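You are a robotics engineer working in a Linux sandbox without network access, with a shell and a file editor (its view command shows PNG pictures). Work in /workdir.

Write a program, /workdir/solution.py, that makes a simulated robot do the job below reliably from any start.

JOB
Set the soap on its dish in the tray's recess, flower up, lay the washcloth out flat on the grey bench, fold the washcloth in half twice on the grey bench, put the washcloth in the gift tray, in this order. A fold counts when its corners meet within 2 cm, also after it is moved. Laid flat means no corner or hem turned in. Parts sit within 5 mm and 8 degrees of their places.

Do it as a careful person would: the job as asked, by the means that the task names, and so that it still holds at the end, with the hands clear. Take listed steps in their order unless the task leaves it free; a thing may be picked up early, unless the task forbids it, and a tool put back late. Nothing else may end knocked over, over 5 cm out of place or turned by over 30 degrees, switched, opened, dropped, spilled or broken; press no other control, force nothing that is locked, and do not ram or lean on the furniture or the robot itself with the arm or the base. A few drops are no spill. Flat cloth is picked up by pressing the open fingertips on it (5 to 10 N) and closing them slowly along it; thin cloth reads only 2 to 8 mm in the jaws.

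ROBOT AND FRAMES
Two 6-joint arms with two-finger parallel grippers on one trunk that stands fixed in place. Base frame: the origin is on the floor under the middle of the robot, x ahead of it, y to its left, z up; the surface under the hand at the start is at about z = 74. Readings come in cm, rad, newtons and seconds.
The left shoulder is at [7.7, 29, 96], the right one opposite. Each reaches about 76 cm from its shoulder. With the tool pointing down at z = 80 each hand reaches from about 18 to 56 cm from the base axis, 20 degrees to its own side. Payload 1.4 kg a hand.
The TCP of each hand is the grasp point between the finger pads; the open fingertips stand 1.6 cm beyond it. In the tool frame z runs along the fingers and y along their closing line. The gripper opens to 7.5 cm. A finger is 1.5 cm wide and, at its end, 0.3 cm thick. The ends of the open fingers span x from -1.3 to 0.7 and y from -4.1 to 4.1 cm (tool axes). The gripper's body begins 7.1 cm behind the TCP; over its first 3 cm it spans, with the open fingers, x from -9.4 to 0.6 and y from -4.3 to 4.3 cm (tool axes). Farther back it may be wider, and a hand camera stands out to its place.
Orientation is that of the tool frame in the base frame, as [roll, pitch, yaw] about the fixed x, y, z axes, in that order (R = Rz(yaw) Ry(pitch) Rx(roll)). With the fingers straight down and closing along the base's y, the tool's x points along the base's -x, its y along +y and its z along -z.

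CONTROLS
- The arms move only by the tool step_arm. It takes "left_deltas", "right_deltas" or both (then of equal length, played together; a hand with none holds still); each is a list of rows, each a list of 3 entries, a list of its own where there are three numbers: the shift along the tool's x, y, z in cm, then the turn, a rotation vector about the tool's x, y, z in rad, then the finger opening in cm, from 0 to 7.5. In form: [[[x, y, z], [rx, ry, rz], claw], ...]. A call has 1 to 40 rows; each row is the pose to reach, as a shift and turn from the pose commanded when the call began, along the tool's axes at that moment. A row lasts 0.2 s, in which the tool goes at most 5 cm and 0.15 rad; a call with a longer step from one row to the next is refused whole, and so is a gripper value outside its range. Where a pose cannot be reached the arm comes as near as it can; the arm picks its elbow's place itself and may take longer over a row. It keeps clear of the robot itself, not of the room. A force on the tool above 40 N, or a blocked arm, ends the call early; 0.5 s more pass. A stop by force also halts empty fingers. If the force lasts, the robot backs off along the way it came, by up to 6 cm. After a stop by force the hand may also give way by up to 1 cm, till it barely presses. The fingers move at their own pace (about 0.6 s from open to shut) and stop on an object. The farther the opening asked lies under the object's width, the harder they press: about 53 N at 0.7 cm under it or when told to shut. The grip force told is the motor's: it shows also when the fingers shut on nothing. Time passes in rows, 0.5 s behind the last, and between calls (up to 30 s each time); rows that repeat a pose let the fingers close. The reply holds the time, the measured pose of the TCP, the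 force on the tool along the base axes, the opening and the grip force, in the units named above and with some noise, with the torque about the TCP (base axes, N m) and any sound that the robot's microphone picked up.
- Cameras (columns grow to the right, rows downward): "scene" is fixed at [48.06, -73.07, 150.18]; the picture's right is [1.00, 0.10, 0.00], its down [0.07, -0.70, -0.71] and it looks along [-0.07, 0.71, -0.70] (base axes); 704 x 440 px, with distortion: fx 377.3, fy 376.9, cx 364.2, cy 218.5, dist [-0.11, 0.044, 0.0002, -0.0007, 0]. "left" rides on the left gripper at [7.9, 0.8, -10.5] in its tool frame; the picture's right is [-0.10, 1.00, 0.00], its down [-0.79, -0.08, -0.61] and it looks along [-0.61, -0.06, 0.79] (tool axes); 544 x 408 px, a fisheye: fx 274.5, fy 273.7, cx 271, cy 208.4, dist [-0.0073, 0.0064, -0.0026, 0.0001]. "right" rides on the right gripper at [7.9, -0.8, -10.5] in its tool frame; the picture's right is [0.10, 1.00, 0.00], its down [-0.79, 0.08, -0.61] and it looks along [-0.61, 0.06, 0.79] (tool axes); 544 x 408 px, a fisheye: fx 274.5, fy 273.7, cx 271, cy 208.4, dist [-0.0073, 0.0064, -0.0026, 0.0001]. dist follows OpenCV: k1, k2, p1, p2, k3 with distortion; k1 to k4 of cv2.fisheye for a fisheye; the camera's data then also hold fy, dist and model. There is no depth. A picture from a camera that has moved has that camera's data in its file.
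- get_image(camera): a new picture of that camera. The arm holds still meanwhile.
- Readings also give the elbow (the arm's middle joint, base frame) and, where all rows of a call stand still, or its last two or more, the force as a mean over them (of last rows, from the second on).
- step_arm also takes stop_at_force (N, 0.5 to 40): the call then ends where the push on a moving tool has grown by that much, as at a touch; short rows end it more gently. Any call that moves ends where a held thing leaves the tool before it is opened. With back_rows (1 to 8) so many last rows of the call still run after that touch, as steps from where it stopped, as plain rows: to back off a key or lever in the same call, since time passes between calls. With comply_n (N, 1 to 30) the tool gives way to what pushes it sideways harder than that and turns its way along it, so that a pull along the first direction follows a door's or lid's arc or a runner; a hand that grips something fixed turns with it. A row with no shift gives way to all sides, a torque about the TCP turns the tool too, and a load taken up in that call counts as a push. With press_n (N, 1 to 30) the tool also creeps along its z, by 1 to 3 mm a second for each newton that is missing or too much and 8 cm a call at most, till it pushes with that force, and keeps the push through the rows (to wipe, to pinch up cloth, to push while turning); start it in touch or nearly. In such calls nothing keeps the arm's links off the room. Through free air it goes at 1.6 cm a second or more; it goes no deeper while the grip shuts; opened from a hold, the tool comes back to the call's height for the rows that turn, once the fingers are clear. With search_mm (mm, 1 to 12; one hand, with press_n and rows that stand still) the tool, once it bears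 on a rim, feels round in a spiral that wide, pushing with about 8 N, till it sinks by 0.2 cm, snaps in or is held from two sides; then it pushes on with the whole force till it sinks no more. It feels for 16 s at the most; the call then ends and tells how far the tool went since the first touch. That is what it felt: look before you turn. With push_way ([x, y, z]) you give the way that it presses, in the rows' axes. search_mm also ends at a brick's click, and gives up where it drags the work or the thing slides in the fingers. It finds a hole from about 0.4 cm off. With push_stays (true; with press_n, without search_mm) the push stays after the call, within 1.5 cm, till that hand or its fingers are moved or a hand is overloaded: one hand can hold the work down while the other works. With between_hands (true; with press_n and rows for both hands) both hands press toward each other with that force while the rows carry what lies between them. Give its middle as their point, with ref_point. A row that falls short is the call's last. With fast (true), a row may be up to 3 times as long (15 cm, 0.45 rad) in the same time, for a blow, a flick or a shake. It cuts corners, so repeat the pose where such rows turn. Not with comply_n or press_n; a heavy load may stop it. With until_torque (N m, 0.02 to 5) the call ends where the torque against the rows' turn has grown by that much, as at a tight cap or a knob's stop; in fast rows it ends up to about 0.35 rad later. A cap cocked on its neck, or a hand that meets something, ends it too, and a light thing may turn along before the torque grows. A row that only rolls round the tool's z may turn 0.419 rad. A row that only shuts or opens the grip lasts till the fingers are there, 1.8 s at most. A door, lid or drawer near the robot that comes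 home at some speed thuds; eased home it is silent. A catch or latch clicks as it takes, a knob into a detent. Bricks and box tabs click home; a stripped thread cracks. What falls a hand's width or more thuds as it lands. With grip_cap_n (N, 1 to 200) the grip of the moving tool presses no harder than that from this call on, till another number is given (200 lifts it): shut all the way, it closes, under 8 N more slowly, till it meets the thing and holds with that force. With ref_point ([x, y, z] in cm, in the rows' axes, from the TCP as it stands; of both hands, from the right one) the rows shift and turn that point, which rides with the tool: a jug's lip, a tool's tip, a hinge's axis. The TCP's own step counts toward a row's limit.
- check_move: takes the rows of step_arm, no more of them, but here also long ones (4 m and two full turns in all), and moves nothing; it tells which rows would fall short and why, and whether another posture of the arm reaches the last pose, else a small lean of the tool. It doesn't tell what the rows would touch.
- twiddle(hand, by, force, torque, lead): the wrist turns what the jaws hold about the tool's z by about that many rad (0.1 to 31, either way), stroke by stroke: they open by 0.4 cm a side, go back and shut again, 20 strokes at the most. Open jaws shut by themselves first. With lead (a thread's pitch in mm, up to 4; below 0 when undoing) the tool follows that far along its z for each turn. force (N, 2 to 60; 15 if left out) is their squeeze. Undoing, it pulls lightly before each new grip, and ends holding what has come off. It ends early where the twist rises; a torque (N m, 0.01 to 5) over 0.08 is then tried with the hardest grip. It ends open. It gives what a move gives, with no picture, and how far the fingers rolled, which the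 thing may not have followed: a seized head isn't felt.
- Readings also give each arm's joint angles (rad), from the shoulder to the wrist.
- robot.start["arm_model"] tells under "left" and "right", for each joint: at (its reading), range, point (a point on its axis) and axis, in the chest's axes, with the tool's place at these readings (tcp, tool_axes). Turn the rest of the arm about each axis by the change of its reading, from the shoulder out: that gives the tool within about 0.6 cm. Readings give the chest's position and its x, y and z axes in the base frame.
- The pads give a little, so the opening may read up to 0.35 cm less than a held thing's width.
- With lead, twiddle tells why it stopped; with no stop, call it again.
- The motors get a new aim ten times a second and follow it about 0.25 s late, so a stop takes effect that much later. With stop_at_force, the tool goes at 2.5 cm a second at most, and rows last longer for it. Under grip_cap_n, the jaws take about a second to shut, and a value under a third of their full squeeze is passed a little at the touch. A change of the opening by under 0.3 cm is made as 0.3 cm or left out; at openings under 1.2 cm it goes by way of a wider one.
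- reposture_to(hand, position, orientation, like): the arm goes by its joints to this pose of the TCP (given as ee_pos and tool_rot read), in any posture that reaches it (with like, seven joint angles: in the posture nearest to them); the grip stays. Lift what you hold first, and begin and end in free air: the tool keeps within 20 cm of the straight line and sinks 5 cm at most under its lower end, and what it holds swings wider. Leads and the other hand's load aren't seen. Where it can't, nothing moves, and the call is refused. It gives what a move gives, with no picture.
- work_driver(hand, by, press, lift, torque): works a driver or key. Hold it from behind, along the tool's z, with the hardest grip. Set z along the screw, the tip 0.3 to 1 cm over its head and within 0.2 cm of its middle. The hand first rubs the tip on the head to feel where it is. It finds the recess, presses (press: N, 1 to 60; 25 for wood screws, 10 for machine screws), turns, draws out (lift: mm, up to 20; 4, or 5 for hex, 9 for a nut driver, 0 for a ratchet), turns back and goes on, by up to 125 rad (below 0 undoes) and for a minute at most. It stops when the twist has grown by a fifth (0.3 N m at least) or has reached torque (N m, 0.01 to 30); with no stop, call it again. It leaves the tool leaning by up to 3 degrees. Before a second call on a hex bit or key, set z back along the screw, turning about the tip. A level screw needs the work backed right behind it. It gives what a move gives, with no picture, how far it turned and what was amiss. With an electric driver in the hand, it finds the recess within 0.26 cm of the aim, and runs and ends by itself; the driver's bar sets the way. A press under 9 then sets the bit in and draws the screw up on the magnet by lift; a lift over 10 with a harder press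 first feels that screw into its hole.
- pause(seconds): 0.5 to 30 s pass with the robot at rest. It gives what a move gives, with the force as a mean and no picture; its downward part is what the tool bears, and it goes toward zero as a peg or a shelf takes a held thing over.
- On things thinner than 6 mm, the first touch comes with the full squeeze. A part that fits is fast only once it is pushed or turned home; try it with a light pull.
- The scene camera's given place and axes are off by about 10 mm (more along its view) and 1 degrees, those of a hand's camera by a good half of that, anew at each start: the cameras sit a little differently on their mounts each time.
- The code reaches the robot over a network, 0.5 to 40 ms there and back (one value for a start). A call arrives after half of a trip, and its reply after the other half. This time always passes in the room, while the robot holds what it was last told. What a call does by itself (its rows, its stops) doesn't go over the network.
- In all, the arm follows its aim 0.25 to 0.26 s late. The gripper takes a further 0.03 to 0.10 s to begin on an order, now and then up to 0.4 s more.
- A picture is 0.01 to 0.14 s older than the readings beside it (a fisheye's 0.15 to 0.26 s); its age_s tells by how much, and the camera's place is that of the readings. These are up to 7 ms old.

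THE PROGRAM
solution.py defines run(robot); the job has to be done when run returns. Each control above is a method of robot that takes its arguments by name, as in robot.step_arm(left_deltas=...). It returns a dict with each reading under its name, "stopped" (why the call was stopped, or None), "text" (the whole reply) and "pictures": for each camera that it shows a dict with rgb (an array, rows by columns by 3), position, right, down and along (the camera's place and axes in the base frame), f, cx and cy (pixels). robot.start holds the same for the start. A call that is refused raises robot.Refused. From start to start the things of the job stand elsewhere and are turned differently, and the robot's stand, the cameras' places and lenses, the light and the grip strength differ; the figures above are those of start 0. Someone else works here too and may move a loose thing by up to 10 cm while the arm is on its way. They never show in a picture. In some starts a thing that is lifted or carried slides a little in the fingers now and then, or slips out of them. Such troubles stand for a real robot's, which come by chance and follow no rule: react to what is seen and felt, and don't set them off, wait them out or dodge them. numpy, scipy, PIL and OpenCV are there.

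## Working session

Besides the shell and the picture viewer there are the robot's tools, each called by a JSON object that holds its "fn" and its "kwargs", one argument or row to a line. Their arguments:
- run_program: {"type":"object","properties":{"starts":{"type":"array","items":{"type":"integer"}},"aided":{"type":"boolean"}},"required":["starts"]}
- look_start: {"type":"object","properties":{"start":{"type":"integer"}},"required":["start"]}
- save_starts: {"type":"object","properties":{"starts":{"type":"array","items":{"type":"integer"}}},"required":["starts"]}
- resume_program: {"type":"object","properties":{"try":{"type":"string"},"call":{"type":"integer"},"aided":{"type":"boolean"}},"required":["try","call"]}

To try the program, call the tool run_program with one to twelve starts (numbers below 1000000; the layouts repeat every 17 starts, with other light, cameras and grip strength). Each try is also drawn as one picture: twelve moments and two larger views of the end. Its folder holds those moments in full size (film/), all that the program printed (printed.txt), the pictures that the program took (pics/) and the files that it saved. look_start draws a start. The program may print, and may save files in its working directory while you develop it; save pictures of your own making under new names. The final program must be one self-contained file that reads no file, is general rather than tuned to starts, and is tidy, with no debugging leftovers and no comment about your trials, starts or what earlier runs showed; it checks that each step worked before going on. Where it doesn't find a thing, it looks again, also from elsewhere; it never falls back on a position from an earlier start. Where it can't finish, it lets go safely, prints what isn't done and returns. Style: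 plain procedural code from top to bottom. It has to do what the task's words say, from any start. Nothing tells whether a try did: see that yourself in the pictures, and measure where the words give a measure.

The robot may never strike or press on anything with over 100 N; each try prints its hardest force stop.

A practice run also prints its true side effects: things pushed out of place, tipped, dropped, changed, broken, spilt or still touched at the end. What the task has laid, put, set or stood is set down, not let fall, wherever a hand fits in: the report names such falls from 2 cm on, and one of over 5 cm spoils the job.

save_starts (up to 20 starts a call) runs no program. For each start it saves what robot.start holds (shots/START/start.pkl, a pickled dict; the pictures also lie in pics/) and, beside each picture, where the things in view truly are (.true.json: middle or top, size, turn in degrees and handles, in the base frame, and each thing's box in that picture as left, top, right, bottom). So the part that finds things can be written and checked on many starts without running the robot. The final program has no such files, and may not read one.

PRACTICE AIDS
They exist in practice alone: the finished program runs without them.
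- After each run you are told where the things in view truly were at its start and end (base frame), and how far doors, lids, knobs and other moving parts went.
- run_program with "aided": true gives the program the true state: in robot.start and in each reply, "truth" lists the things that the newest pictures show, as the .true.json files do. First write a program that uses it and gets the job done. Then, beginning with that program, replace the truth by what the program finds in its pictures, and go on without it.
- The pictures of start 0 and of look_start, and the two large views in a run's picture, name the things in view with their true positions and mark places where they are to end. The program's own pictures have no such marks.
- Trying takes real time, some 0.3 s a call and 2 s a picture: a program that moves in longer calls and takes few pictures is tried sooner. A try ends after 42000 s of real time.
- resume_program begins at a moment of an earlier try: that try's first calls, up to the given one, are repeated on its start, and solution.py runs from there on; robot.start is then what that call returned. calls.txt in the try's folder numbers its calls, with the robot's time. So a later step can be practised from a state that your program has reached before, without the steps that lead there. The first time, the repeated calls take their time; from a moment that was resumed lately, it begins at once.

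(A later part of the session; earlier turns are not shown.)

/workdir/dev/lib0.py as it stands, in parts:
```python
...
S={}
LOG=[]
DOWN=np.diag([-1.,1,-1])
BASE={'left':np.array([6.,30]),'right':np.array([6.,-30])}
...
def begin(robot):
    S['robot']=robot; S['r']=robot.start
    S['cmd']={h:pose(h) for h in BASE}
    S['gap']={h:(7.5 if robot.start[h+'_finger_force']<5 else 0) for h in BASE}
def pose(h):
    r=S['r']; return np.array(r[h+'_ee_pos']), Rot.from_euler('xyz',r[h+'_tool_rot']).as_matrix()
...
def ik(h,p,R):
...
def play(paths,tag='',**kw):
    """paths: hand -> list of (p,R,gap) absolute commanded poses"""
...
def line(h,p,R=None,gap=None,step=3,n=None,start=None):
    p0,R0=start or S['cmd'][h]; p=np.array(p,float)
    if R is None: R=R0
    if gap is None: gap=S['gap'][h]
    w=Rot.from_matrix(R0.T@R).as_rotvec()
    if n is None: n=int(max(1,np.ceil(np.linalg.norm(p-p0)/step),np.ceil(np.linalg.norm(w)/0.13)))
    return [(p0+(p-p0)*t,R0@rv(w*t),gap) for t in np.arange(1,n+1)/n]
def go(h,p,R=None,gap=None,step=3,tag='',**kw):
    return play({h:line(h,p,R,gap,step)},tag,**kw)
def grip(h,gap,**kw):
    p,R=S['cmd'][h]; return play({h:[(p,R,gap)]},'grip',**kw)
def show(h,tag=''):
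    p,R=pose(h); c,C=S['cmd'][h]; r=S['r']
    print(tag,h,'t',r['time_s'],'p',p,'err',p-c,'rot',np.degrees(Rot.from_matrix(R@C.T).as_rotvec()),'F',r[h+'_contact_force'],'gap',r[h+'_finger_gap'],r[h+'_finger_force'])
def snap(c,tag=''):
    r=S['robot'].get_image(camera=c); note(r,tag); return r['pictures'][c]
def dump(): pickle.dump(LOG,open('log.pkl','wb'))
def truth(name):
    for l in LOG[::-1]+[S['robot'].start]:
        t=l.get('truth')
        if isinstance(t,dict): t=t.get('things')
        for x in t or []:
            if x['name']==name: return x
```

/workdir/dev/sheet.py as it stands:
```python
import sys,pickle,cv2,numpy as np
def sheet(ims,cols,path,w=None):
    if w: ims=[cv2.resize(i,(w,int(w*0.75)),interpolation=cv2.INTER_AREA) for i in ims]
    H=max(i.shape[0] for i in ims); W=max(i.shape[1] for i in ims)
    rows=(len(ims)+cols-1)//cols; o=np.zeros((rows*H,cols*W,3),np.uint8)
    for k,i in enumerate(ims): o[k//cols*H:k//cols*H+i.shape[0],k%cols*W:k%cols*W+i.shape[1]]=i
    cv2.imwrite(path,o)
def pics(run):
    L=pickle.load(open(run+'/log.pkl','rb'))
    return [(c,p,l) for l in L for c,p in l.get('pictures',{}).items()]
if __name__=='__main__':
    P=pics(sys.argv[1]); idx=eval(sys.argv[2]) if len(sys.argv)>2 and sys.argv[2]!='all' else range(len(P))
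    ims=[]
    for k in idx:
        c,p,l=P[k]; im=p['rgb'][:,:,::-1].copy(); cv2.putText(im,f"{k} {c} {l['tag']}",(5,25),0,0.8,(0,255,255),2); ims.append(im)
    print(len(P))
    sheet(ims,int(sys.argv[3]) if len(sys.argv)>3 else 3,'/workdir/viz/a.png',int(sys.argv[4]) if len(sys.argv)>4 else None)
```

View /workdir/viz/a.png

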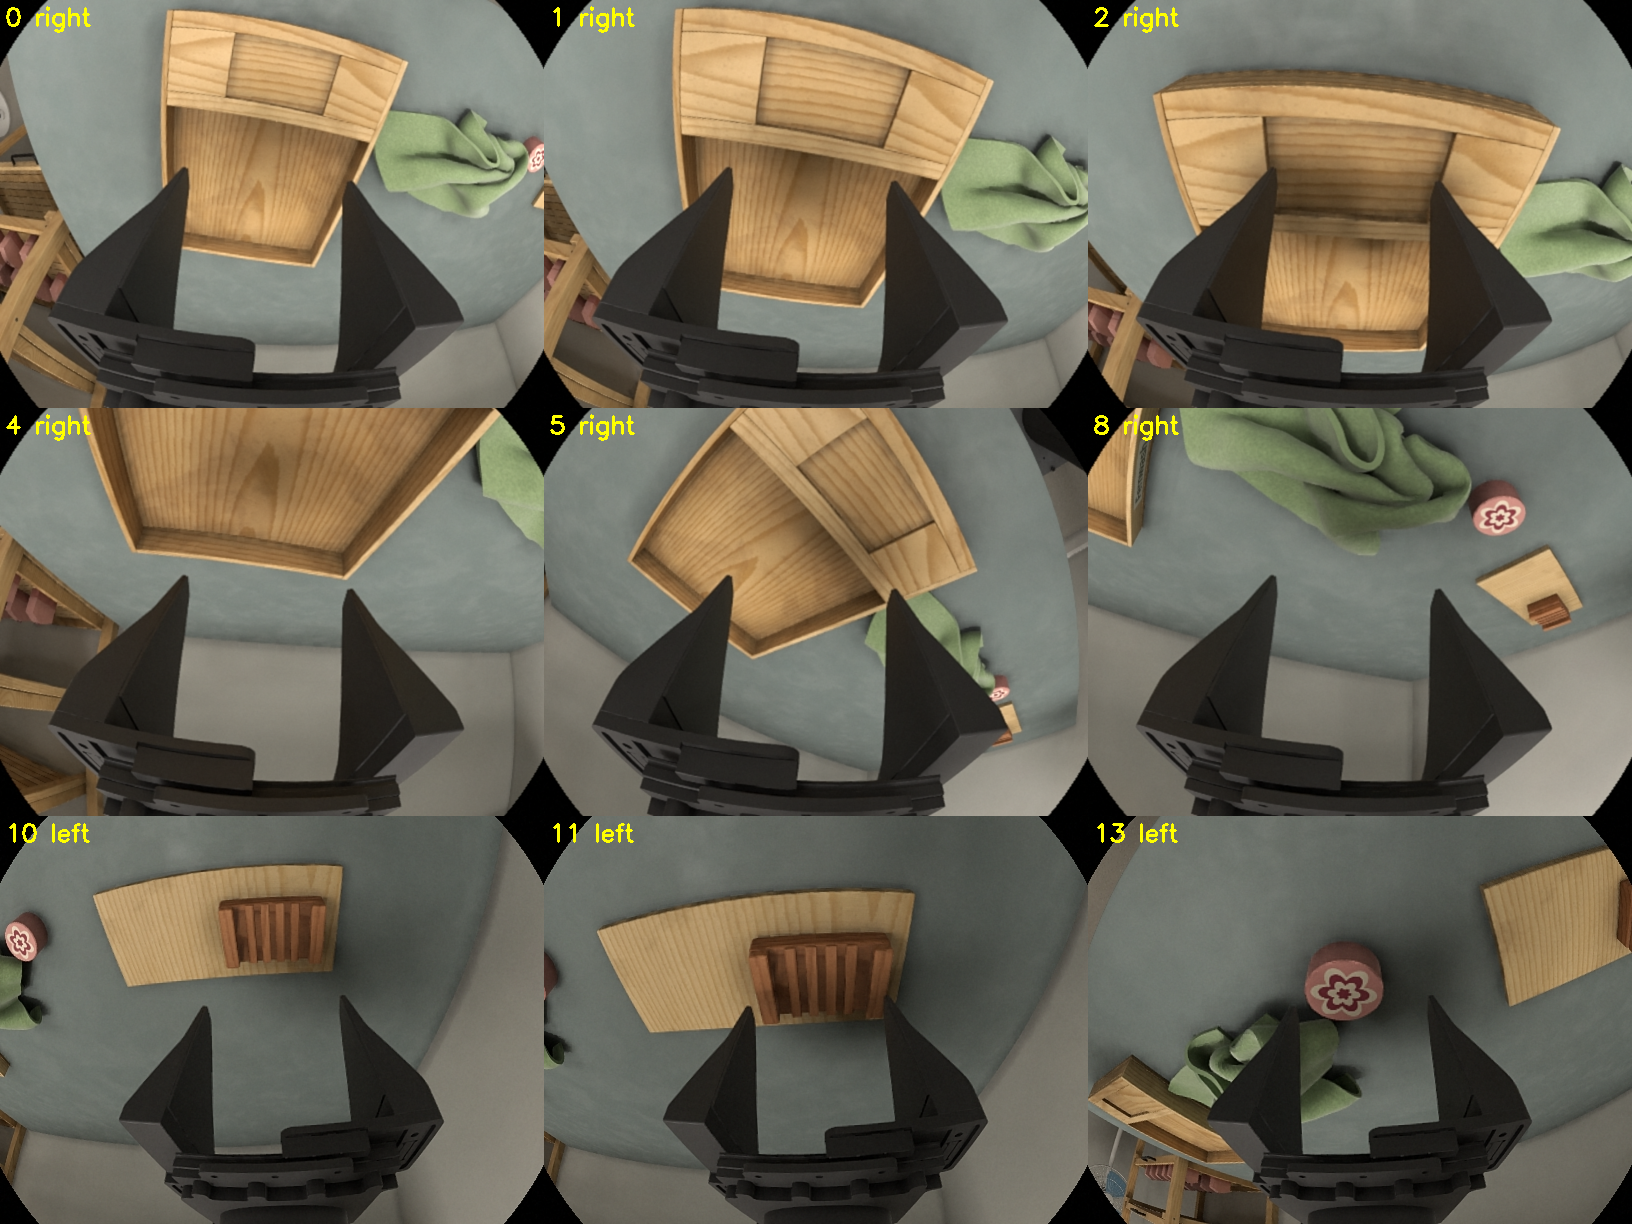

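```bash
cd /workdir; cat > dev/cam.py <<'E'
import numpy as np, cv2
from scipy.spatial.transform import Rotation as Rot
from scipy.optimize import least_squares
from scipy.ndimage import map_coordinates, gaussian_filter1d
def rv(v): return Rot.from_rotvec(v).as_matrix()
def axes(p): 
    return Rot.from_matrix(np.array([p['right'],p['down'],p['along']]).T).as_matrix()
def to_pixels(pic,Q):
    k=pic['dist']
    if pic['model']=='fisheye':
        r=np.hypot(Q[...,0],Q[...,1])+1e-9; t=np.arctan2(r,Q[...,2]); t2=t*t
        s=t*(1+t2*(k[0]+t2*(k[1]+t2*(k[2]+t2*k[3]))))/r
        x,y=Q[...,0]*s,Q[...,1]*s
    else:
        a,b=Q[...,0]/Q[...,2],Q[...,1]/Q[...,2]; r2=a*a+b*b
        s=1+r2*(k[0]+r2*(k[1]+r2*k[4]))
        x=a*s+2*k[2]*a*b+k[3]*(r2+2*a*a); y=b*s+k[2]*(r2+2*b*b)+2*k[3]*a*b
    return np.stack([pic['f']*x+pic['cx'],pic['fy']*y+pic['cy']],-1)
def project(pic,P,c=None,R=None):
    if c is None: c,R=np.array(pic['position']),axes(pic)
    return to_pixels(pic,(np.asarray(P)-c)@R)
def rays(pic,uv):
    uv=np.asarray(uv,float); x=(uv[...,0]-pic['cx'])/pic['f']; y=(uv[...,1]-pic['cy'])/pic['fy']; k=pic['dist']
    if pic['model']=='fisheye':
        d=np.hypot(x,y)+1e-9; t=d
        for _ in range(5): t2=t*t; t=d/(1+t2*(k[0]+t2*(k[1]+t2*(k[2]+t2*k[3]))))
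        return np.stack([x/d*np.sin(t),y/d*np.sin(t),np.cos(t)],-1)
    a,b=x,y
    for _ in range(12):
        r2=a*a+b*b; s=1+r2*(k[0]+r2*(k[1]+r2*k[4]))
        a,b=(x-2*k[2]*a*b-k[3]*(r2+2*a*a))/s,(y-k[2]*(r2+2*b*b)-2*k[3]*a*b)/s
    v=np.stack([a,b,np.ones_like(a)],-1); return v/np.linalg.norm(v,axis=-1,keepdims=True)
def box_outline(centre,size,yaw,c,step=0.4):
    R=rv([0,0,np.radians(yaw)]); e=R.T@(c-np.array(centre)); h=np.array(size)/2; P=[];T=[];N=[]
    for a in range(3):
        b,d=(a+1)%3,(a+2)%3
        for sb in(-1,1):
            for sd in(-1,1):
                if (sb*e[b]>h[b])!=(sd*e[d]>h[d]):
                    for t in np.arange(-h[a]+0.3,h[a]-0.3,step):
                        p=np.zeros(3);p[a]=t;p[b]=sb*h[b];p[d]=sd*h[d];P.append(p);T.append(np.eye(3)[a])
    return np.array(P)@R.T+centre,np.array(T)@R.T
def fit_cam(pic,boxes,c,R,ranges=(40,25,12,6,4,3),prior=(3,0.3)):
    im=pic['rgb'].astype(float); w=(im[...,0]-im[...,2]); H,W=w.shape
    dark=cv2.dilate(((im.max(2)<70)&(np.abs(w)<14)).astype(np.uint8),np.ones((5,5)))
    c0,R0=c.copy(),R.copy(); x=np.zeros(6)
    for rg in ranges:
        Ps=[];Ns=[];Us=[]
        for b in boxes:
            P,T=box_outline(*b,c); u=project(pic,P,c,R); t=project(pic,P+0.05*T,c,R)-u; t/=np.linalg.norm(t,axis=1)[:,None]
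            n=np.c_[t[:,1],-t[:,0]]; n*=np.sign(((u-project(pic,P+0.02*(np.array(b[0])-P),c,R))*n).sum(1))[:,None]
            s=np.arange(-rg-2,rg+2.01,0.25); q=u[:,None]+s[None,:,None]*n[:,None]
            v=map_coordinates(w,[q[...,1],q[...,0]],order=1,mode='nearest'); g=-gaussian_filter1d(v,4,axis=1,order=1)*4
            g=g*(map_coordinates(w,[q[...,1]+3*n[:,1:2],q[...,0]+3*n[:,:1]],order=1,mode='nearest')<18)
            k=g.argmax(1); i=np.arange(len(u)); m=q[i,k]
            ok=(g[i,k]>5)&(m[:,0]>3)&(m[:,0]<W-4)&(m[:,1]>3)&(m[:,1]<H-4)&(u[:,0]>3)&(u[:,0]<W-4)&(u[:,1]>3)&(u[:,1]<H-4)
            ok[ok]&=dark[m[ok,1].round().astype(int),m[ok,0].round().astype(int)]==0
            Ps.append(P[ok]);Ns.append(n[ok]);Us.append(m[ok])
        P,N,U=map(np.vstack,(Ps,Ns,Us))
        f=lambda x: np.r_[((project(pic,P,c0+x[:3],rv(x[3:])@R0)-U)*N).sum(1),x[:3]/prior[0],x[3:]/prior[1]]
        o=least_squares(f,x,loss='cauchy',f_scale=max(0.5,rg/6)); x=o.x; c,R=c0+x[:3],rv(x[3:])@R0
    return c,R,np.median(np.abs(o.fun[:-6])),len(P)
E
cat > dev/a1.py <<'E'
import sys; sys.path.insert(0,'dev')
from cam import *; from sheet import *
np.set_printoptions(precision=2,suppress=True,linewidth=160)
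P=pics('runs/003_start0'); ims=[]
tray=([55.9,-31.4,75.7],[29.6,21.2,3.4],173); board=([53.7,29.5,74.45],[22,11,.9],-93)
for k,(h,p,l) in enumerate(P):
    if k not in(0,1,2,3,5,6,7,9,10,11,12): continue
    c0,R0=np.array(p['position']),axes(p)
    bx=[tray] if h=='right' else [board] if h=='left' else [tray,board]
    c,R,e,n=fit_cam(p,bx,c0,R0)
    out=f'{k} {h} dc {c-c0} dR {np.degrees(Rot.from_matrix(R@R0.T).as_rotvec())} e {e:.2f} n {n}'
    if h!='scene':
        r=[x for x in pickle.load(open('runs/003_start0/log.pkl','rb')) if 'pictures' in x and h in x['pictures'] and (x['pictures'][h]['rgb']==p['rgb']).all()][0]
        t=np.array(r[h+'_ee_pos']); T=Rot.from_euler('xyz',r[h+'_tool_rot']).as_matrix()
        out+=f' tcp {t} dtcp {c+R@R0.T@(t-c0)-t} dRtool {np.degrees(T.T@Rot.from_matrix(R@R0.T).as_rotvec())}'
    print(out)
    im=p['rgb'][:,:,::-1].copy()
    for b in bx:
        for cc,RR,col in((c0,R0,(0,0,255)),(c,R,(0,255,0))):
            for u in project(p,box_outline(*b,cc)[0],cc,RR): cv2.circle(im,tuple(u.round().astype(int)),1,col,-1)
    ims.append(im)
sheet(ims,4,'viz/a.png',400)
E
python3 dev/a1.py
```

```text
Traceback (most recent call last):
  File "/workdir/dev/a1.py", line 14, in <module>
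    t=np.array(r[h+'_ee_pos']); T=Rot.from_euler('xyz',r[h+'_tool_rot']).as_matrix()
               ~^^^^^^^^^^^^^
KeyError: 'right_ee_pos'
```

View /workdir/viz/a.png

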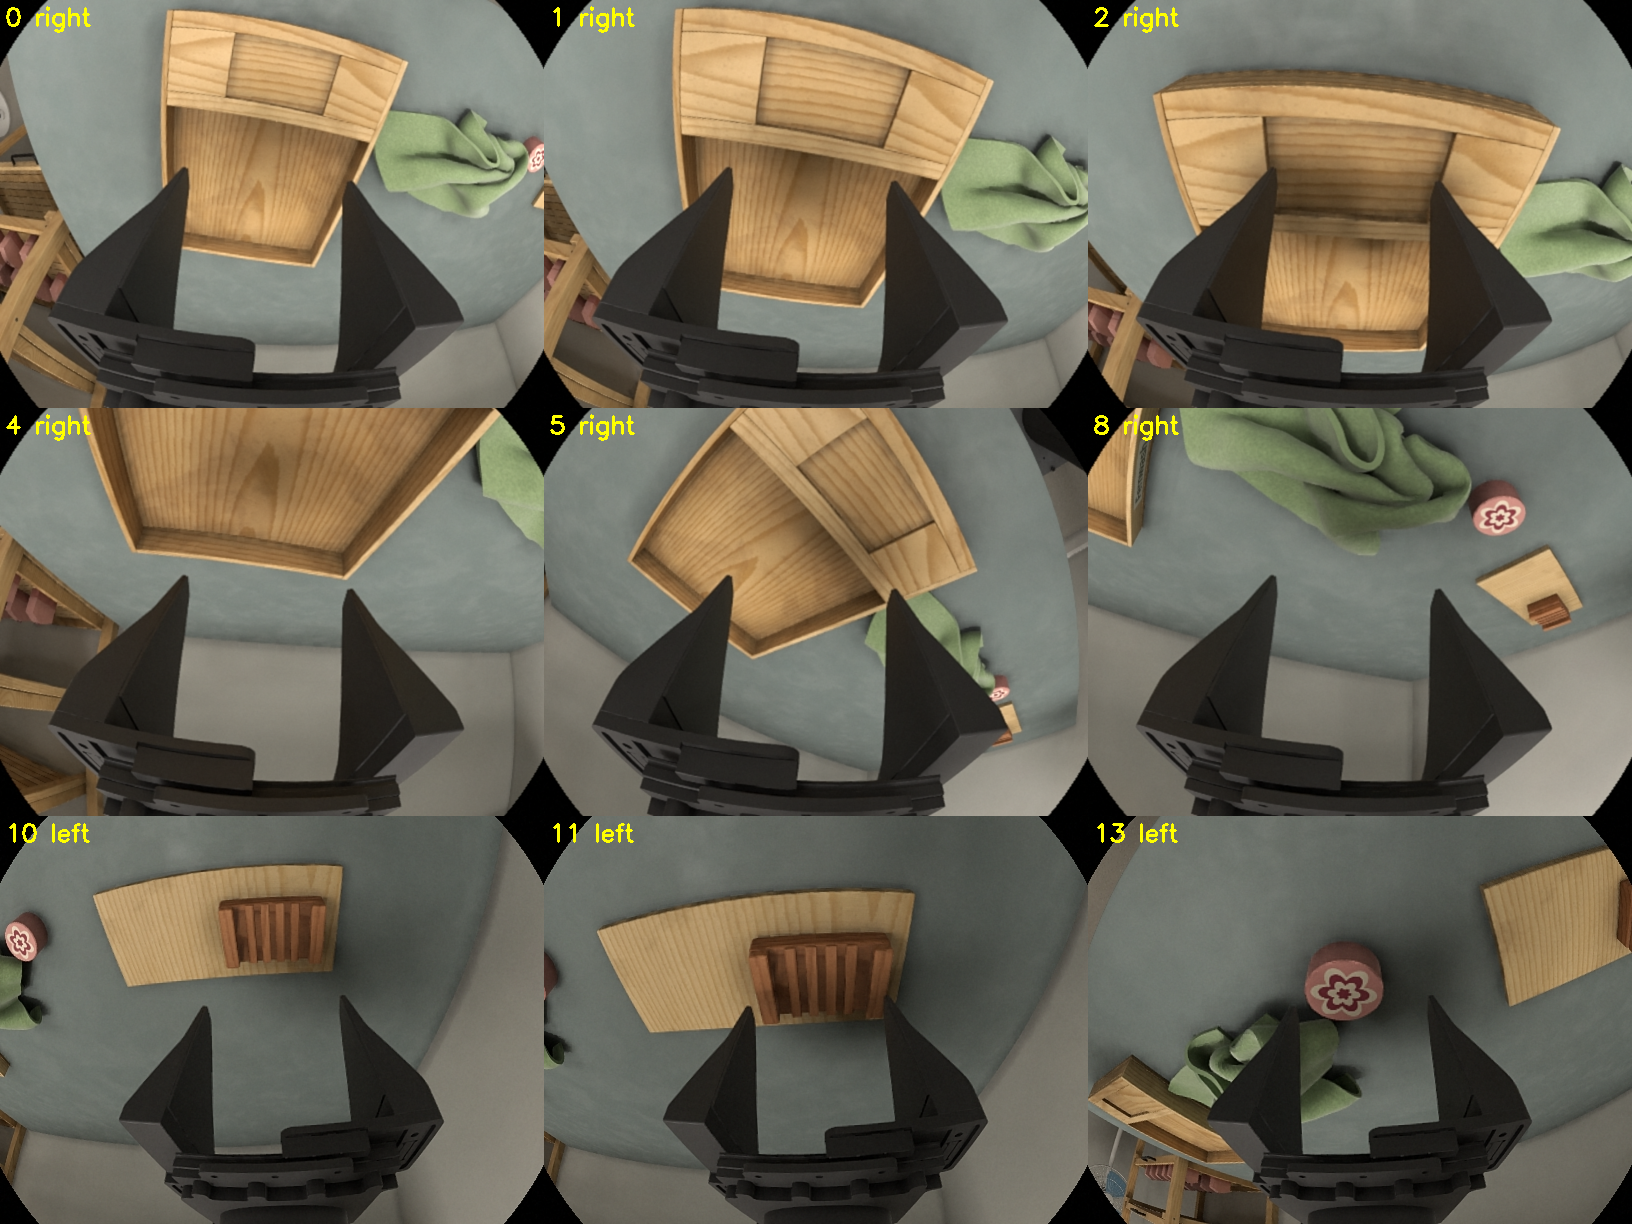

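```bash
cd /workdir; python3 - <<'E'
import re
s=open('dev/sheet.py').read()
s=s.replace("    return [(c,p,l) for l in L for c,p in l.get('pictures',{}).items()]","    o=[];cur={}\n    for l in L:\n        cur={**cur,**l}\n        o+=[(c,p,cur) for c,p in l.get('pictures',{}).items()]\n    return o")
open('dev/sheet.py','w').write(s)
s=open('dev/a1.py').read()
s=re.sub(r"        r=\[x for x.*\n","        r=l\n",s)
open('dev/a1.py','w').write(s)
E
rm viz/a.png; python3 dev/a1.py
```

```text
0 right dc [ 0.16  0.33 -1.48] dR [ 0.21 -3.98 -0.73] e 0.01 n 212 tcp [ 47.75 -31.    92.02] dtcp [ 0.88  0.27 -0.91] dRtool [-0.23 -3.98  0.76]
1 right dc [ 0.34  0.21 -1.39] dR [ 0.15 -3.6  -0.62] e 0.01 n 189 tcp [ 48.02 -30.96  85.18] dtcp [ 0.98  0.15 -0.87] dRtool [-0.17 -3.59  0.65]
2 right dc [ 0.45 -0.06 -1.53] dR [ 0.31 -3.47 -0.48] e 0.02 n 129 tcp [ 45.4  -29.96  79.83] dtcp [ 1.06 -0.07 -1.03] dRtool [-0.7  -3.41  0.48]
3 right dc [ 0.6   0.29 -0.93] dR [ 0.54 -3.11 -0.23] e 0.00 n 146 tcp [ 54.85 -30.89  87.82] dtcp [ 0.98  0.31 -0.32] dRtool [-0.44 -3.1   0.43]
5 right dc [ 0.21  0.79 -1.3 ] dR [ 0.74 -3.75 -0.98] e 0.03 n 183 tcp [ 48.1  -30.94  87.92] dtcp [ 0.9   0.78 -0.73] dRtool [ 1.98 -3.24  1.09]
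6 right dc [ 0.46 -0.63 -1.04] dR [ 0.28 -3.53  0.44] e 0.04 n 190 tcp [ 47.9  -30.97  87.84] dtcp [ 1.05 -0.52 -0.54] dRtool [-2.52 -2.5  -0.36]
7 right dc [ 0.57  0.99 -0.6 ] dR [ 1.35 -2.02 -1.2 ] e 0.00 n 58 tcp [ 50.   -14.87  87.89] dtcp [ 0.95  1.01 -0.2 ] dRtool [-0.42 -2.35  1.28]
9 scene dc [ 0.39 -0.85  0.13] dR [-0.1   0.22  0.33] e 0.02 n 277
10 left dc [-0.95 -0.68  1.45] dR [0.64 6.15 0.42] e 0.04 n 118 tcp [54.2  34.49 88.17] dtcp [-1.87 -0.51  0.37] dRtool [-0.74  6.15 -0.08]
11 left dc [-0.8 -0.4  1.9] dR [0.52 6.26 0.35] e 0.12 n 100 tcp [53.95 34.56 81.14] dtcp [-1.74 -0.26  0.81] dRtool [-0.6   6.27 -0.05]
12 left dc [-1.71  0.72 -0.52] dR [ 3.71 -0.3   1.05] e 0.01 n 90 tcp [48.77  8.3  88.02] dtcp [-1.57  1.41 -0.8 ] dRtool [-3.6   1.41 -0.11]
```

View /workdir/viz/a.png

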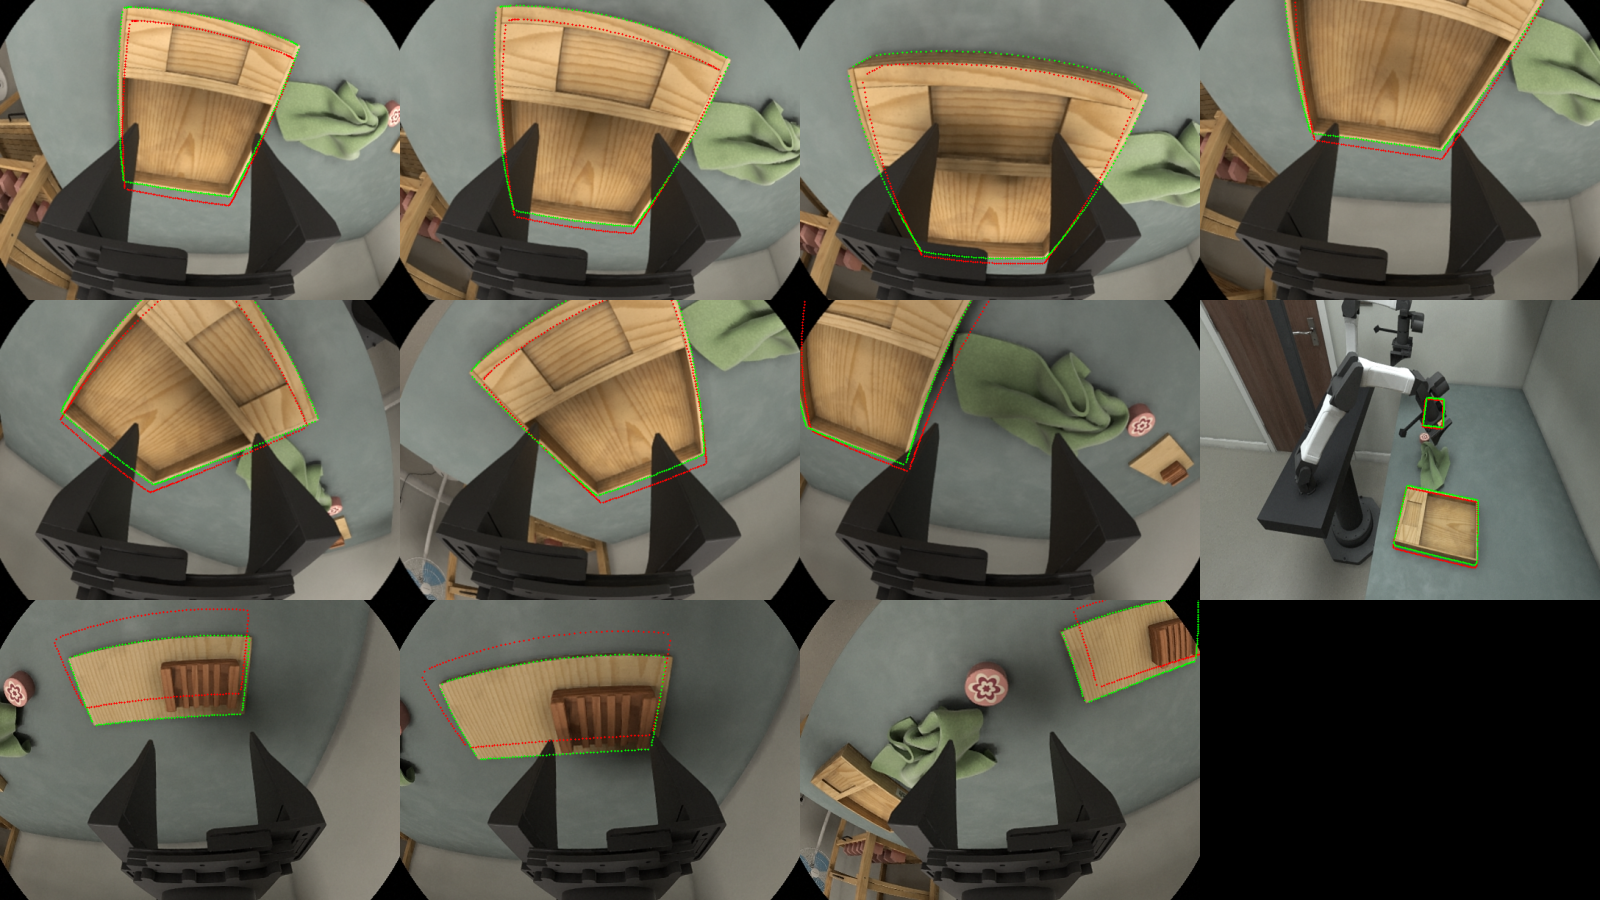

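```bash
cd /workdir
cat >> dev/lib0.py <<'E'
LO=np.array([-2.5,-1.45,0.42,-1.48,-1.45,-2.0]); HI=np.array([2.5,2.0,2.95,1.48,1.45,2.0])
def tool(yaw,pitch=0,roll=0): return rv([0,0,np.radians(yaw)])@rv([0,-np.radians(pitch),0])@rv([np.radians(roll),0,0])@DOWN
def ok(h,p,R):
    q=ik(h,p,R); return q is not None and (q>LO).all() and (q<HI).all()
def lean(h,p,yaw,lo=0):
    for t in range(lo,91,2):
        if ok(h,p,tool(yaw,t)): return tool(yaw,t)
    raise ValueError(f'unreachable {h} {p} {yaw}')
def radial(h,p):
    d=np.array(p[:2])-BASE[h]; return np.degrees(np.arctan2(d[1],d[0]))
def cloth(tag=''):
    c=truth('washcloth'); print(tag,'cloth',c['own_corners'],c['lies_open'],c['top_z'],{k:v for k,v in c.items() if k not in('name','own_corners','lies_open','top_z','corners','centre')}); return np.array(c['own_corners'])
def pinch(h,xy,yaw,gap=4,force=7,pics=True):
    p=np.array([xy[0],xy[1],75.6]); R=lean(h,p,yaw)
    go(h,p+[0,0,9],lean(h,p+[0,0,9],yaw),gap); go(h,p+[0,0,2.5],R)
    go(h,p-[0,0,2],step=0.4,stop_at_force=5); show(h,'touch')
    if pics: snap(h,'touch')
    c=S['cmd'][h]
    play({h:[(*c,gap)]*5+[(*c,g) for g in np.arange(gap-0.5,-0.01,-0.5)]+[(*c,0)]*3},press_n=force); S['cmd'][h]=pose(h); show(h,'shut')
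    if pics: snap(h,'shut')
E
cat > dev/e2.py <<'E'
def run(robot):
    begin(robot)
    var={42.6:0,47.0:1,47.5:2}[truth('wooden gift tray')['centre'][0]]
    try:
        C=cloth(); A=C[2]; m=np.array(truth('washcloth')['centre'])
        go('left',[28,m[1]+28,100],tool(-45,10))
        b=np.radians(68); u=np.array([np.cos(b),np.sin(b)])
        if var==0: pinch('right',A[:2]+2.5*u,68,4)
        if var==1: pinch('right',A[:2]+1.2*u,-22,5)
        if var==2: pinch('right',A[:2]+3.5*u,68,3)
        h='right'; p,R=S['cmd'][h]
        go(h,p+[0,0,6],step=1.5); show(h); snap(h,'lift'); snap('scene'); cloth()
        q=np.array([m[0],m[1],122]); go(h,q,lean(h,q,radial(h,q),60),step=2); show(h)
        robot.pause(seconds=1)
        snap('scene','hang'); snap('left','hang'); snap('right','hang'); cloth()
        q=np.array([m[0],m[1]+14,119]); go(h,q,lean(h,q,radial(h,q),50),step=2)
        q=np.array([m[0],m[1]+12,112]); go(h,q,lean(h,q,radial(h,q),40),step=2)
        q=np.array([m[0],m[1]-18,79]); go(h,q,lean(h,q,30),step=2); show(h)
        snap('scene','laid'); snap('left','laid'); cloth()
        go(h,q-[0,0,2.5]); grip(h,3); go(h,q+[0,0,6])
        go(h,[30,-25,100],tool(40,10))
        q=np.array([m[0]+4,m[1]+5,100]); go('left',q,lean('left',q,-20))
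        snap('scene','free'); snap('left','free'); cloth()
    finally: dump()
E
cat dev/lib0.py dev/e2.py > solution.py
```

```text
(no output)
```

{"fn": "run_program", "kwargs": {
  "starts": [9,13,5],
  "aided": true
}}

```text
start 9: the program ran to its end; ended at 36 s after 27 calls; force stops 0; side effects: none; picture: runs/004_start9/film.png
truly, at the start (base frame, cm): wooden gift tray middle [42.6, -36.1, 75.7], turned 179.0 degrees; soap dish middle [43.1, 32.7, 76.1], turned 10.0 degrees; round soap middle [27.8, 26.9, 75.2], turned 105.0 degrees; washcloth middle [42.6, -4.8, 76.5], its own corners [[45.6, 1.1, 74.3], [36.8, -4.0, 74.3], [39.0, -20.2, 74.3], [48.5, 1.4, 74.3]], 31% lying open; grey bench top [63.5, -3.5, 74.0], turned -90.0 degrees; gift tray top [46.8, -36.1, 74.6], turned 179.0 degrees; dish board middle [44.0, 27.7, 74.4], turned -80.0 degrees
truly, at the end (base frame, cm): wooden gift tray middle [42.6, -36.1, 75.7], turned 179.0 degrees; soap dish middle [43.1, 32.7, 76.1], turned 10.0 degrees; round soap middle [27.8, 26.9, 75.2], turned 105.0 degrees; washcloth middle [44.6, -5.8, 75.2], its own corners [[39.7, 14.3, 74.3], [39.9, -5.5, 74.3], [41.6, -25.2, 75.9], [45.3, -7.0, 74.4]], 46% lying open; grey bench top [63.5, -3.5, 74.0], turned -90.0 degrees; gift tray top [46.8, -36.1, 74.6], turned 179.0 degrees; dish board middle [44.0, 27.7, 74.4], turned -80.0 degrees
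 cloth [[45.6, 1.1, 74.3], [36.8, -4.0, 74.3], [39.0, -20.2, 74.3], [48.5, 1.4, 74.3]] 0.31 80.7 {}
STOP  stopped in row 9 (right hand): the force on the tool changed by as much as was asked; the commanded pose now lies on the row's line, as far along as the tool got
touch right t 7.9 p [ 39.93 -17.87  75.93] err [0. 0. 0.] rot [0. 0. 0.] F [1.3, 1.6, 2.6] gap 3.99 0.1
shut right t 12.3 p [ 40.05 -18.02  75.77] err [0. 0. 0.] rot [0. 0. 0.] F [-2.5, -1.6, 10.1] gap 0.4 56.0
 right t 13.7 p [ 39.89 -18.02  80.97] err [-0.16  0.   -0.8 ] rot [ 0.49  0.3  -0.01] F [1.3, 0.4, -2.3] gap 0.4 56.3
 cloth [[45.6, 1.0, 74.3], [36.8, -4.0, 74.3], [39.0, -20.4, 80.0], [48.7, 1.2, 74.3]] 0.29 80.7 {}
 right t 18.7 p [ 42.52  -5.17 121.61] err [-0.08 -0.37 -0.39] rot [0.46 0.47 1.1 ] F [-4.7, -3.3, -6.8] gap 0.4 56.0
 cloth [[43.6, 1.6, 86.0], [41.3, -3.2, 98.7], [42.0, -5.3, 118.7], [41.9, -8.5, 98.5]] 0.13 123.7 {}
 right t 28.9 p [ 42.47 -22.5   78.7 ] err [-0.13  0.3  -0.3 ] rot [1.45 0.32 0.64] F [-6.0, -1.5, 1.1] gap 0.4 55.8
 cloth [[39.7, 14.5, 74.3], [39.9, -5.5, 74.3], [40.4, -23.7, 77.7], [45.2, -7.0, 74.4]] 0.46 78.4 {}
 cloth [[39.7, 14.3, 74.3], [39.9, -5.5, 74.3], [41.6, -25.2, 75.9], [45.3, -7.0, 74.4]] 0.46 78.5 {}

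start 13: the program ran to its end; ended at 36 s after 27 calls; force stops 0; side effects: none; picture: runs/004_start13/film.png
truly, at the start (base frame, cm): wooden gift tray middle [47.0, -36.0, 75.7], turned -174.0 degrees; soap dish middle [45.1, 31.4, 76.1], turned -5.0 degrees; round soap middle [43.1, 7.5, 75.2], turned -98.0 degrees; washcloth middle [42.6, -9.8, 76.5], its own corners [[45.6, -3.9, 74.3], [36.8, -9.0, 74.3], [39.0, -25.2, 74.3], [48.5, -3.6, 74.3]], 31% lying open; grey bench top [63.5, -8.5, 74.0], turned -90.0 degrees; gift tray top [51.2, -35.5, 74.6], turned -174.0 degrees; dish board middle [44.7, 26.5, 74.4], turned -95.0 degrees
truly, at the end (base frame, cm): wooden gift tray middle [46.7, -34.7, 75.7], turned -173.0 degrees; soap dish middle [45.1, 31.4, 76.1], turned -5.0 degrees; round soap middle [43.1, 7.5, 75.2], turned -98.0 degrees; washcloth middle [42.6, -9.8, 76.5], its own corners [[45.6, -3.9, 74.3], [36.8, -9.0, 74.3], [38.8, -24.8, 74.3], [48.5, -3.6, 74.3]], 31% lying open; grey bench top [63.5, -8.5, 74.0], turned -90.0 degrees; gift tray top [50.8, -34.2, 74.6], turned -173.0 degrees; dish board middle [44.7, 26.5, 74.4], turned -95.0 degrees
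 cloth [[45.6, -3.9, 74.3], [36.8, -9.0, 74.3], [39.0, -25.2, 74.3], [48.5, -3.6, 74.3]] 0.31 80.7 {}
STOP  stopped in row 2 (right hand): the force on the tool changed by as much as was asked; the commanded pose now lies on the row's line, as far along as the tool got
touch right t 6.6 p [ 39.37 -24.14  78.98] err [0. 0. 0.] rot [0. 0. 0.] F [0.1, 0.1, 4.1] gap 5.01 0.1
shut right t 11.5 p [ 39.33 -24.15  76.17] err [0. 0. 0.] rot [0. 0. 0.] F [-0.8, -0.2, 2.1] gap 0.0 41.6
 right t 12.8 p [ 39.25 -23.98  81.77] err [-0.08  0.17 -0.4 ] rot [ 0.   -0.    0.23] F [-0.7, -1.4, -3.0] gap 0.0 42.3
 cloth [[45.6, -3.9, 74.3], [36.8, -9.0, 74.3], [39.0, -25.2, 74.3], [48.5, -3.6, 74.3]] 0.31 80.7 {}
 right t 17.8 p [ 42.6   -9.89 121.92] err [ 0.   -0.09 -0.08] rot [ 0.45 -0.2  -0.37] F [-3.1, -3.3, -6.5] gap 0.0 41.5
 cloth [[45.6, -3.9, 74.3], [36.8, -9.0, 74.3], [39.0, -25.2, 74.3], [48.5, -3.6, 74.3]] 0.31 80.7 {}
 right t 28.3 p [ 42.48 -27.51  78.78] err [-0.12  0.29 -0.22] rot [ 0.14 -0.05 -0.23] F [-3.0, 1.6, -0.5] gap 0.0 41.0
 cloth [[45.6, -3.9, 74.3], [36.8, -9.0, 74.3], [39.0, -25.2, 74.3], [48.5, -3.6, 74.3]] 0.31 80.7 {}
 cloth [[45.6, -3.9, 74.3], [36.8, -9.0, 74.3], [38.8, -24.8, 74.3], [48.5, -3.6, 74.3]] 0.31 80.7 {}

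start 5: the program ran to its end; ended at 36 s after 27 calls; force stops 0; side effects: none; picture: runs/004_start5/film.png
truly, at the start (base frame, cm): wooden gift tray middle [47.5, -31.5, 75.7], turned 180.0 degrees; soap dish middle [33.9, 2.8, 75.2], turned -65.0 degrees; round soap middle [45.5, 14.5, 75.2], turned 127.0 degrees; washcloth middle [47.6, 0.2, 76.5], its own corners [[50.6, 6.0, 74.3], [41.8, 1.0, 74.3], [44.0, -15.2, 74.3], [53.5, 6.4, 74.3]], 31% lying open; grey bench top [68.5, 1.5, 74.0], turned -90.0 degrees; gift tray top [51.7, -31.5, 74.6], turned 180.0 degrees; dish board middle [43.2, 34.8, 74.4], turned -84.0 degrees
truly, at the end (base frame, cm): wooden gift tray middle [47.5, -31.5, 75.7], turned 180.0 degrees; soap dish middle [33.9, 2.8, 75.2], turned -65.0 degrees; round soap middle [45.5, 14.5, 75.2], turned 127.0 degrees; washcloth middle [53.1, -0.9, 75.3], its own corners [[56.4, 8.3, 74.3], [44.3, 0.2, 74.3], [46.2, -20.5, 75.5], [47.7, 0.2, 74.3]], 41% lying open; grey bench top [68.5, 1.5, 74.0], turned -90.0 degrees; gift tray top [51.7, -31.5, 74.6], turned 180.0 degrees; dish board middle [43.2, 34.8, 74.4], turned -84.0 degrees
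 cloth [[50.6, 6.0, 74.3], [41.8, 1.0, 74.3], [44.0, -15.2, 74.3], [53.5, 6.4, 74.3]] 0.31 80.7 {}
STOP  stopped in row 3 (right hand): the force on the tool changed by as much as was asked; the commanded pose now lies on the row's line, as far along as the tool got
touch right t 6.6 p [ 45.19 -12.09  77.78] err [0. 0. 0.] rot [0. 0. 0.] F [3.1, 2.7, -1.8] gap 3.02 0.1
shut right t 11.2 p [ 45.25 -12.14  75.79] err [0. 0. 0.] rot [0. 0. 0.] F [3.7, 1.9, 10.2] gap 0.3 57.9
 right t 12.5 p [ 45.29 -12.17  80.96] err [ 0.04 -0.03 -0.83] rot [ 0.16 -0.06  0.  ] F [2.5, 1.7, -3.2] gap 0.3 57.8
 cloth [[50.6, 6.0, 74.3], [41.8, 1.0, 74.3], [44.3, -15.3, 78.2], [53.5, 6.4, 74.3]] 0.29 80.7 {}
 right t 17.6 p [ 47.49   0.14 121.27] err [-0.11 -0.06 -0.73] rot [-0.07  0.31  0.96] F [-4.5, -3.7, -6.4] gap 0.29 58.1
 cloth [[55.0, -2.9, 85.0], [42.8, 3.1, 97.9], [48.9, 0.7, 116.4], [45.8, 1.6, 96.9]] 0.12 121.5 {}
 right t 27.9 p [ 47.62 -17.6   78.43] err [ 0.02  0.2  -0.57] rot [ 0.69 -0.2   0.69] F [-6.0, -0.9, 1.8] gap 0.29 58.5
 cloth [[56.4, 8.4, 74.3], [44.3, 0.2, 74.3], [45.3, -19.1, 75.7], [47.7, 0.1, 74.3]] 0.4 77.9 {}
 cloth [[56.4, 8.3, 74.3], [44.3, 0.2, 74.3], [46.2, -20.5, 75.5], [47.7, 0.2, 74.3]] 0.41 77.9 {}
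```

```bash
cd /workdir; rm -f viz/a.png; python3 dev/sheet.py runs/004_start9 "[0,1,2,4,5,7,8,9,10]" 3 520
```

```text
11
```

View /workdir/viz/a.png

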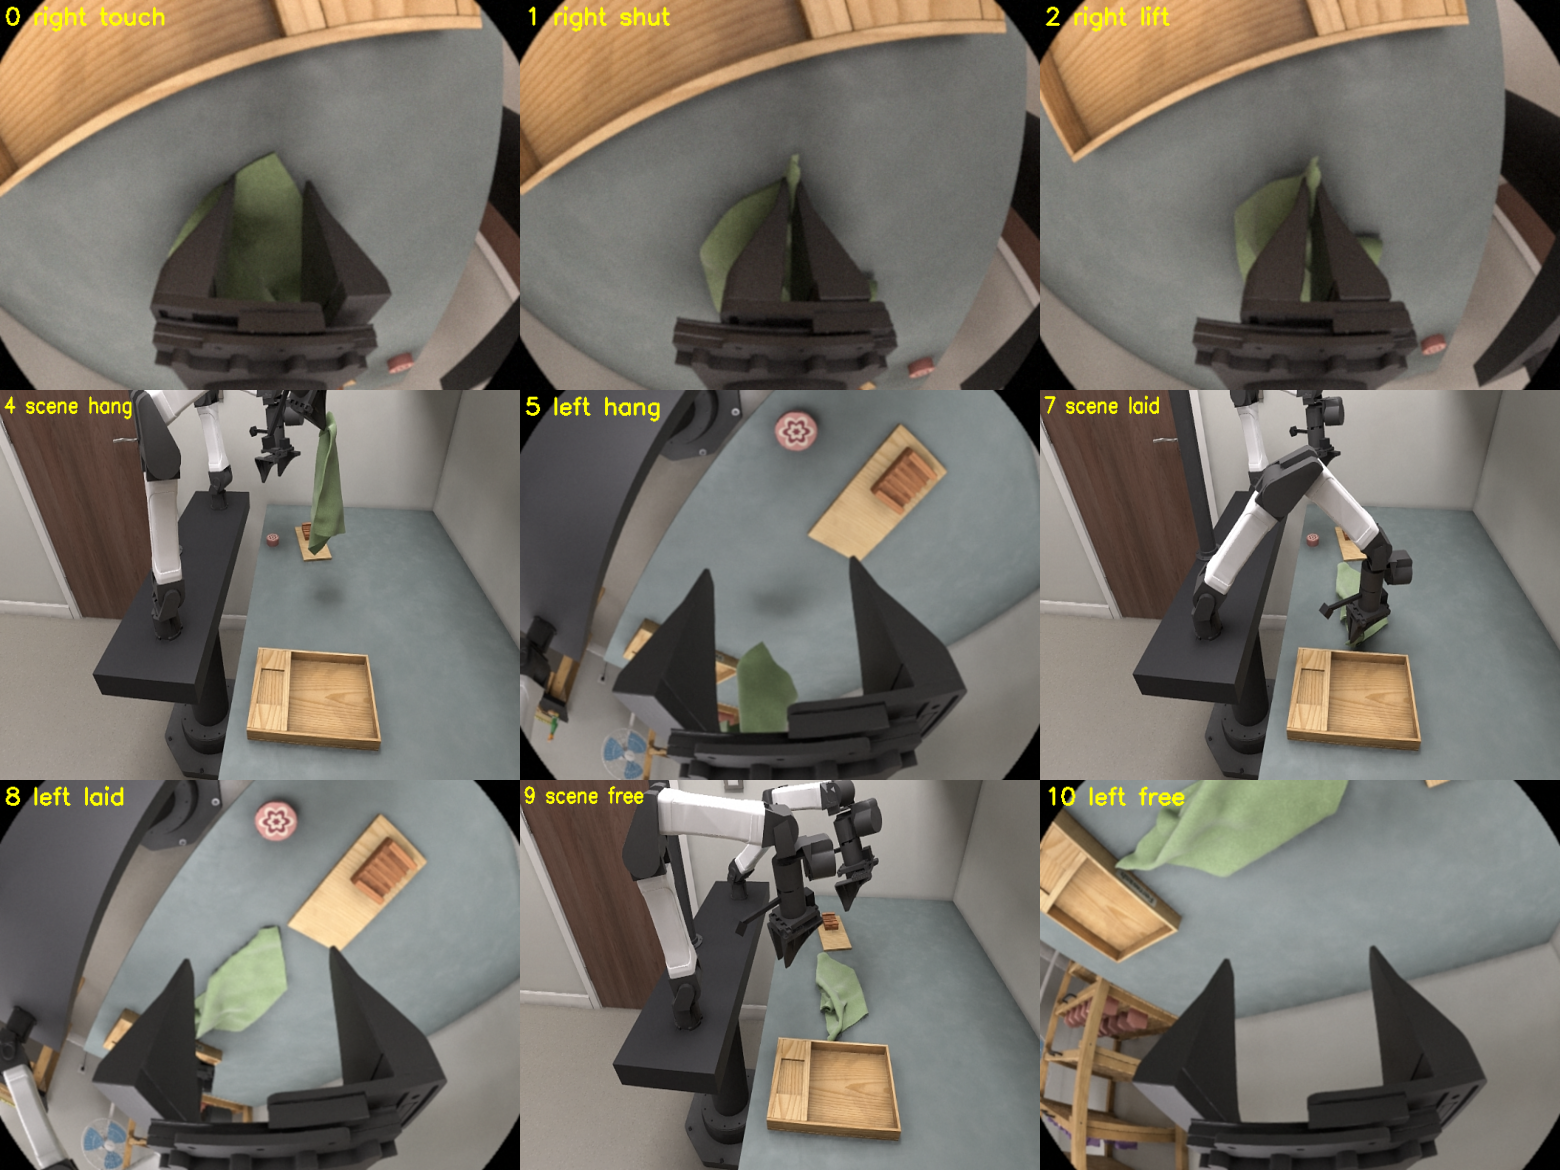

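```bash
cd /workdir
python3 - <<'E'
s=open('/workdir/dev/lib0.py').read()
s=s.replace("S={}\n","S={}\nimport builtins\ndef print(*a):\n    with open('out.txt','a') as f: builtins.print(*a,file=f)\n",1)
open('/workdir/dev/lib0.py','w').write(s)
E
cat > dev/e3.py <<'E'
def run(robot):
    begin(robot)
    rng=np.random.default_rng(int(robot.start['pictures']['scene']['f']*10))
    front=truth('grey bench')['top'][0]-40
    LOG.append({'tag':'start',**robot.start})
    park={'left':np.array([24,44,100.]),'right':np.array([24,-44,100.])}
    try:
        play({h:line(h,park[h],tool(radial(h,park[h]))) for h in park}); snap('scene','parked')
        for h,sg in(('right',-1),('left',1)):
            tgt=np.array(truth('wooden gift tray' if h=='right' else 'dish board')['centre'])
            n=0
            while n<16:
                p=np.array([rng.uniform(30,58),rng.uniform(0,38)*sg if n%2 else tgt[1]+rng.uniform(-8,8),rng.uniform(87,100)])
                R=tool(radial(h,p)+rng.uniform(-90,90)*(1 if n%3==0 else .4),rng.uniform(-15,30),rng.uniform(-15,15))
                if not ok(h,p,R): continue
                path=line(h,p,R,step=4)
                if not all(ok(h,a,b) for a,b,_ in path): continue
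                c=p+R@[7.9,0,-10.5]; d=R.T@(tgt-c)
                if not (-8<np.degrees(np.arctan2(-d[0],d[2]))<32 and abs(np.degrees(np.arctan2(d[1],d[2])))<45):
                    if rng.random()>0.002: continue
                play({h:path+path[-1:]}); snap(h,'cal'); n+=1
            for g in (4,2,0):
                grip(h,g); robot.pause(seconds=0.5); snap(h,f'gap{g}')
            p=np.array([front+6,truth('washcloth')['centre'][1]+(3 if h=='left' else -3),88]); R=lean(h,p,radial(h,p))
            if all(np.hypot(*(np.array(truth(k)['centre'])-p)[:2])>8 for k in('soap dish','round soap')):
                go(h,p,R); snap(h,'cal'); go(h,p-[0,0,11]); snap(h,'low'); c=S['cmd'][h]
                play({h:[(*c,0)]*15},'press',press_n=4); show(h,'press'); S['cmd'][h]=pose(h); snap(h,'press'); snap('scene','press'); go(h,p,R)
            go(h,park[h],tool(radial(h,park[h])),7.5)
    finally: dump()
E
cat dev/lib0.py dev/e3.py > solution.py
```

```text
(no output)
```

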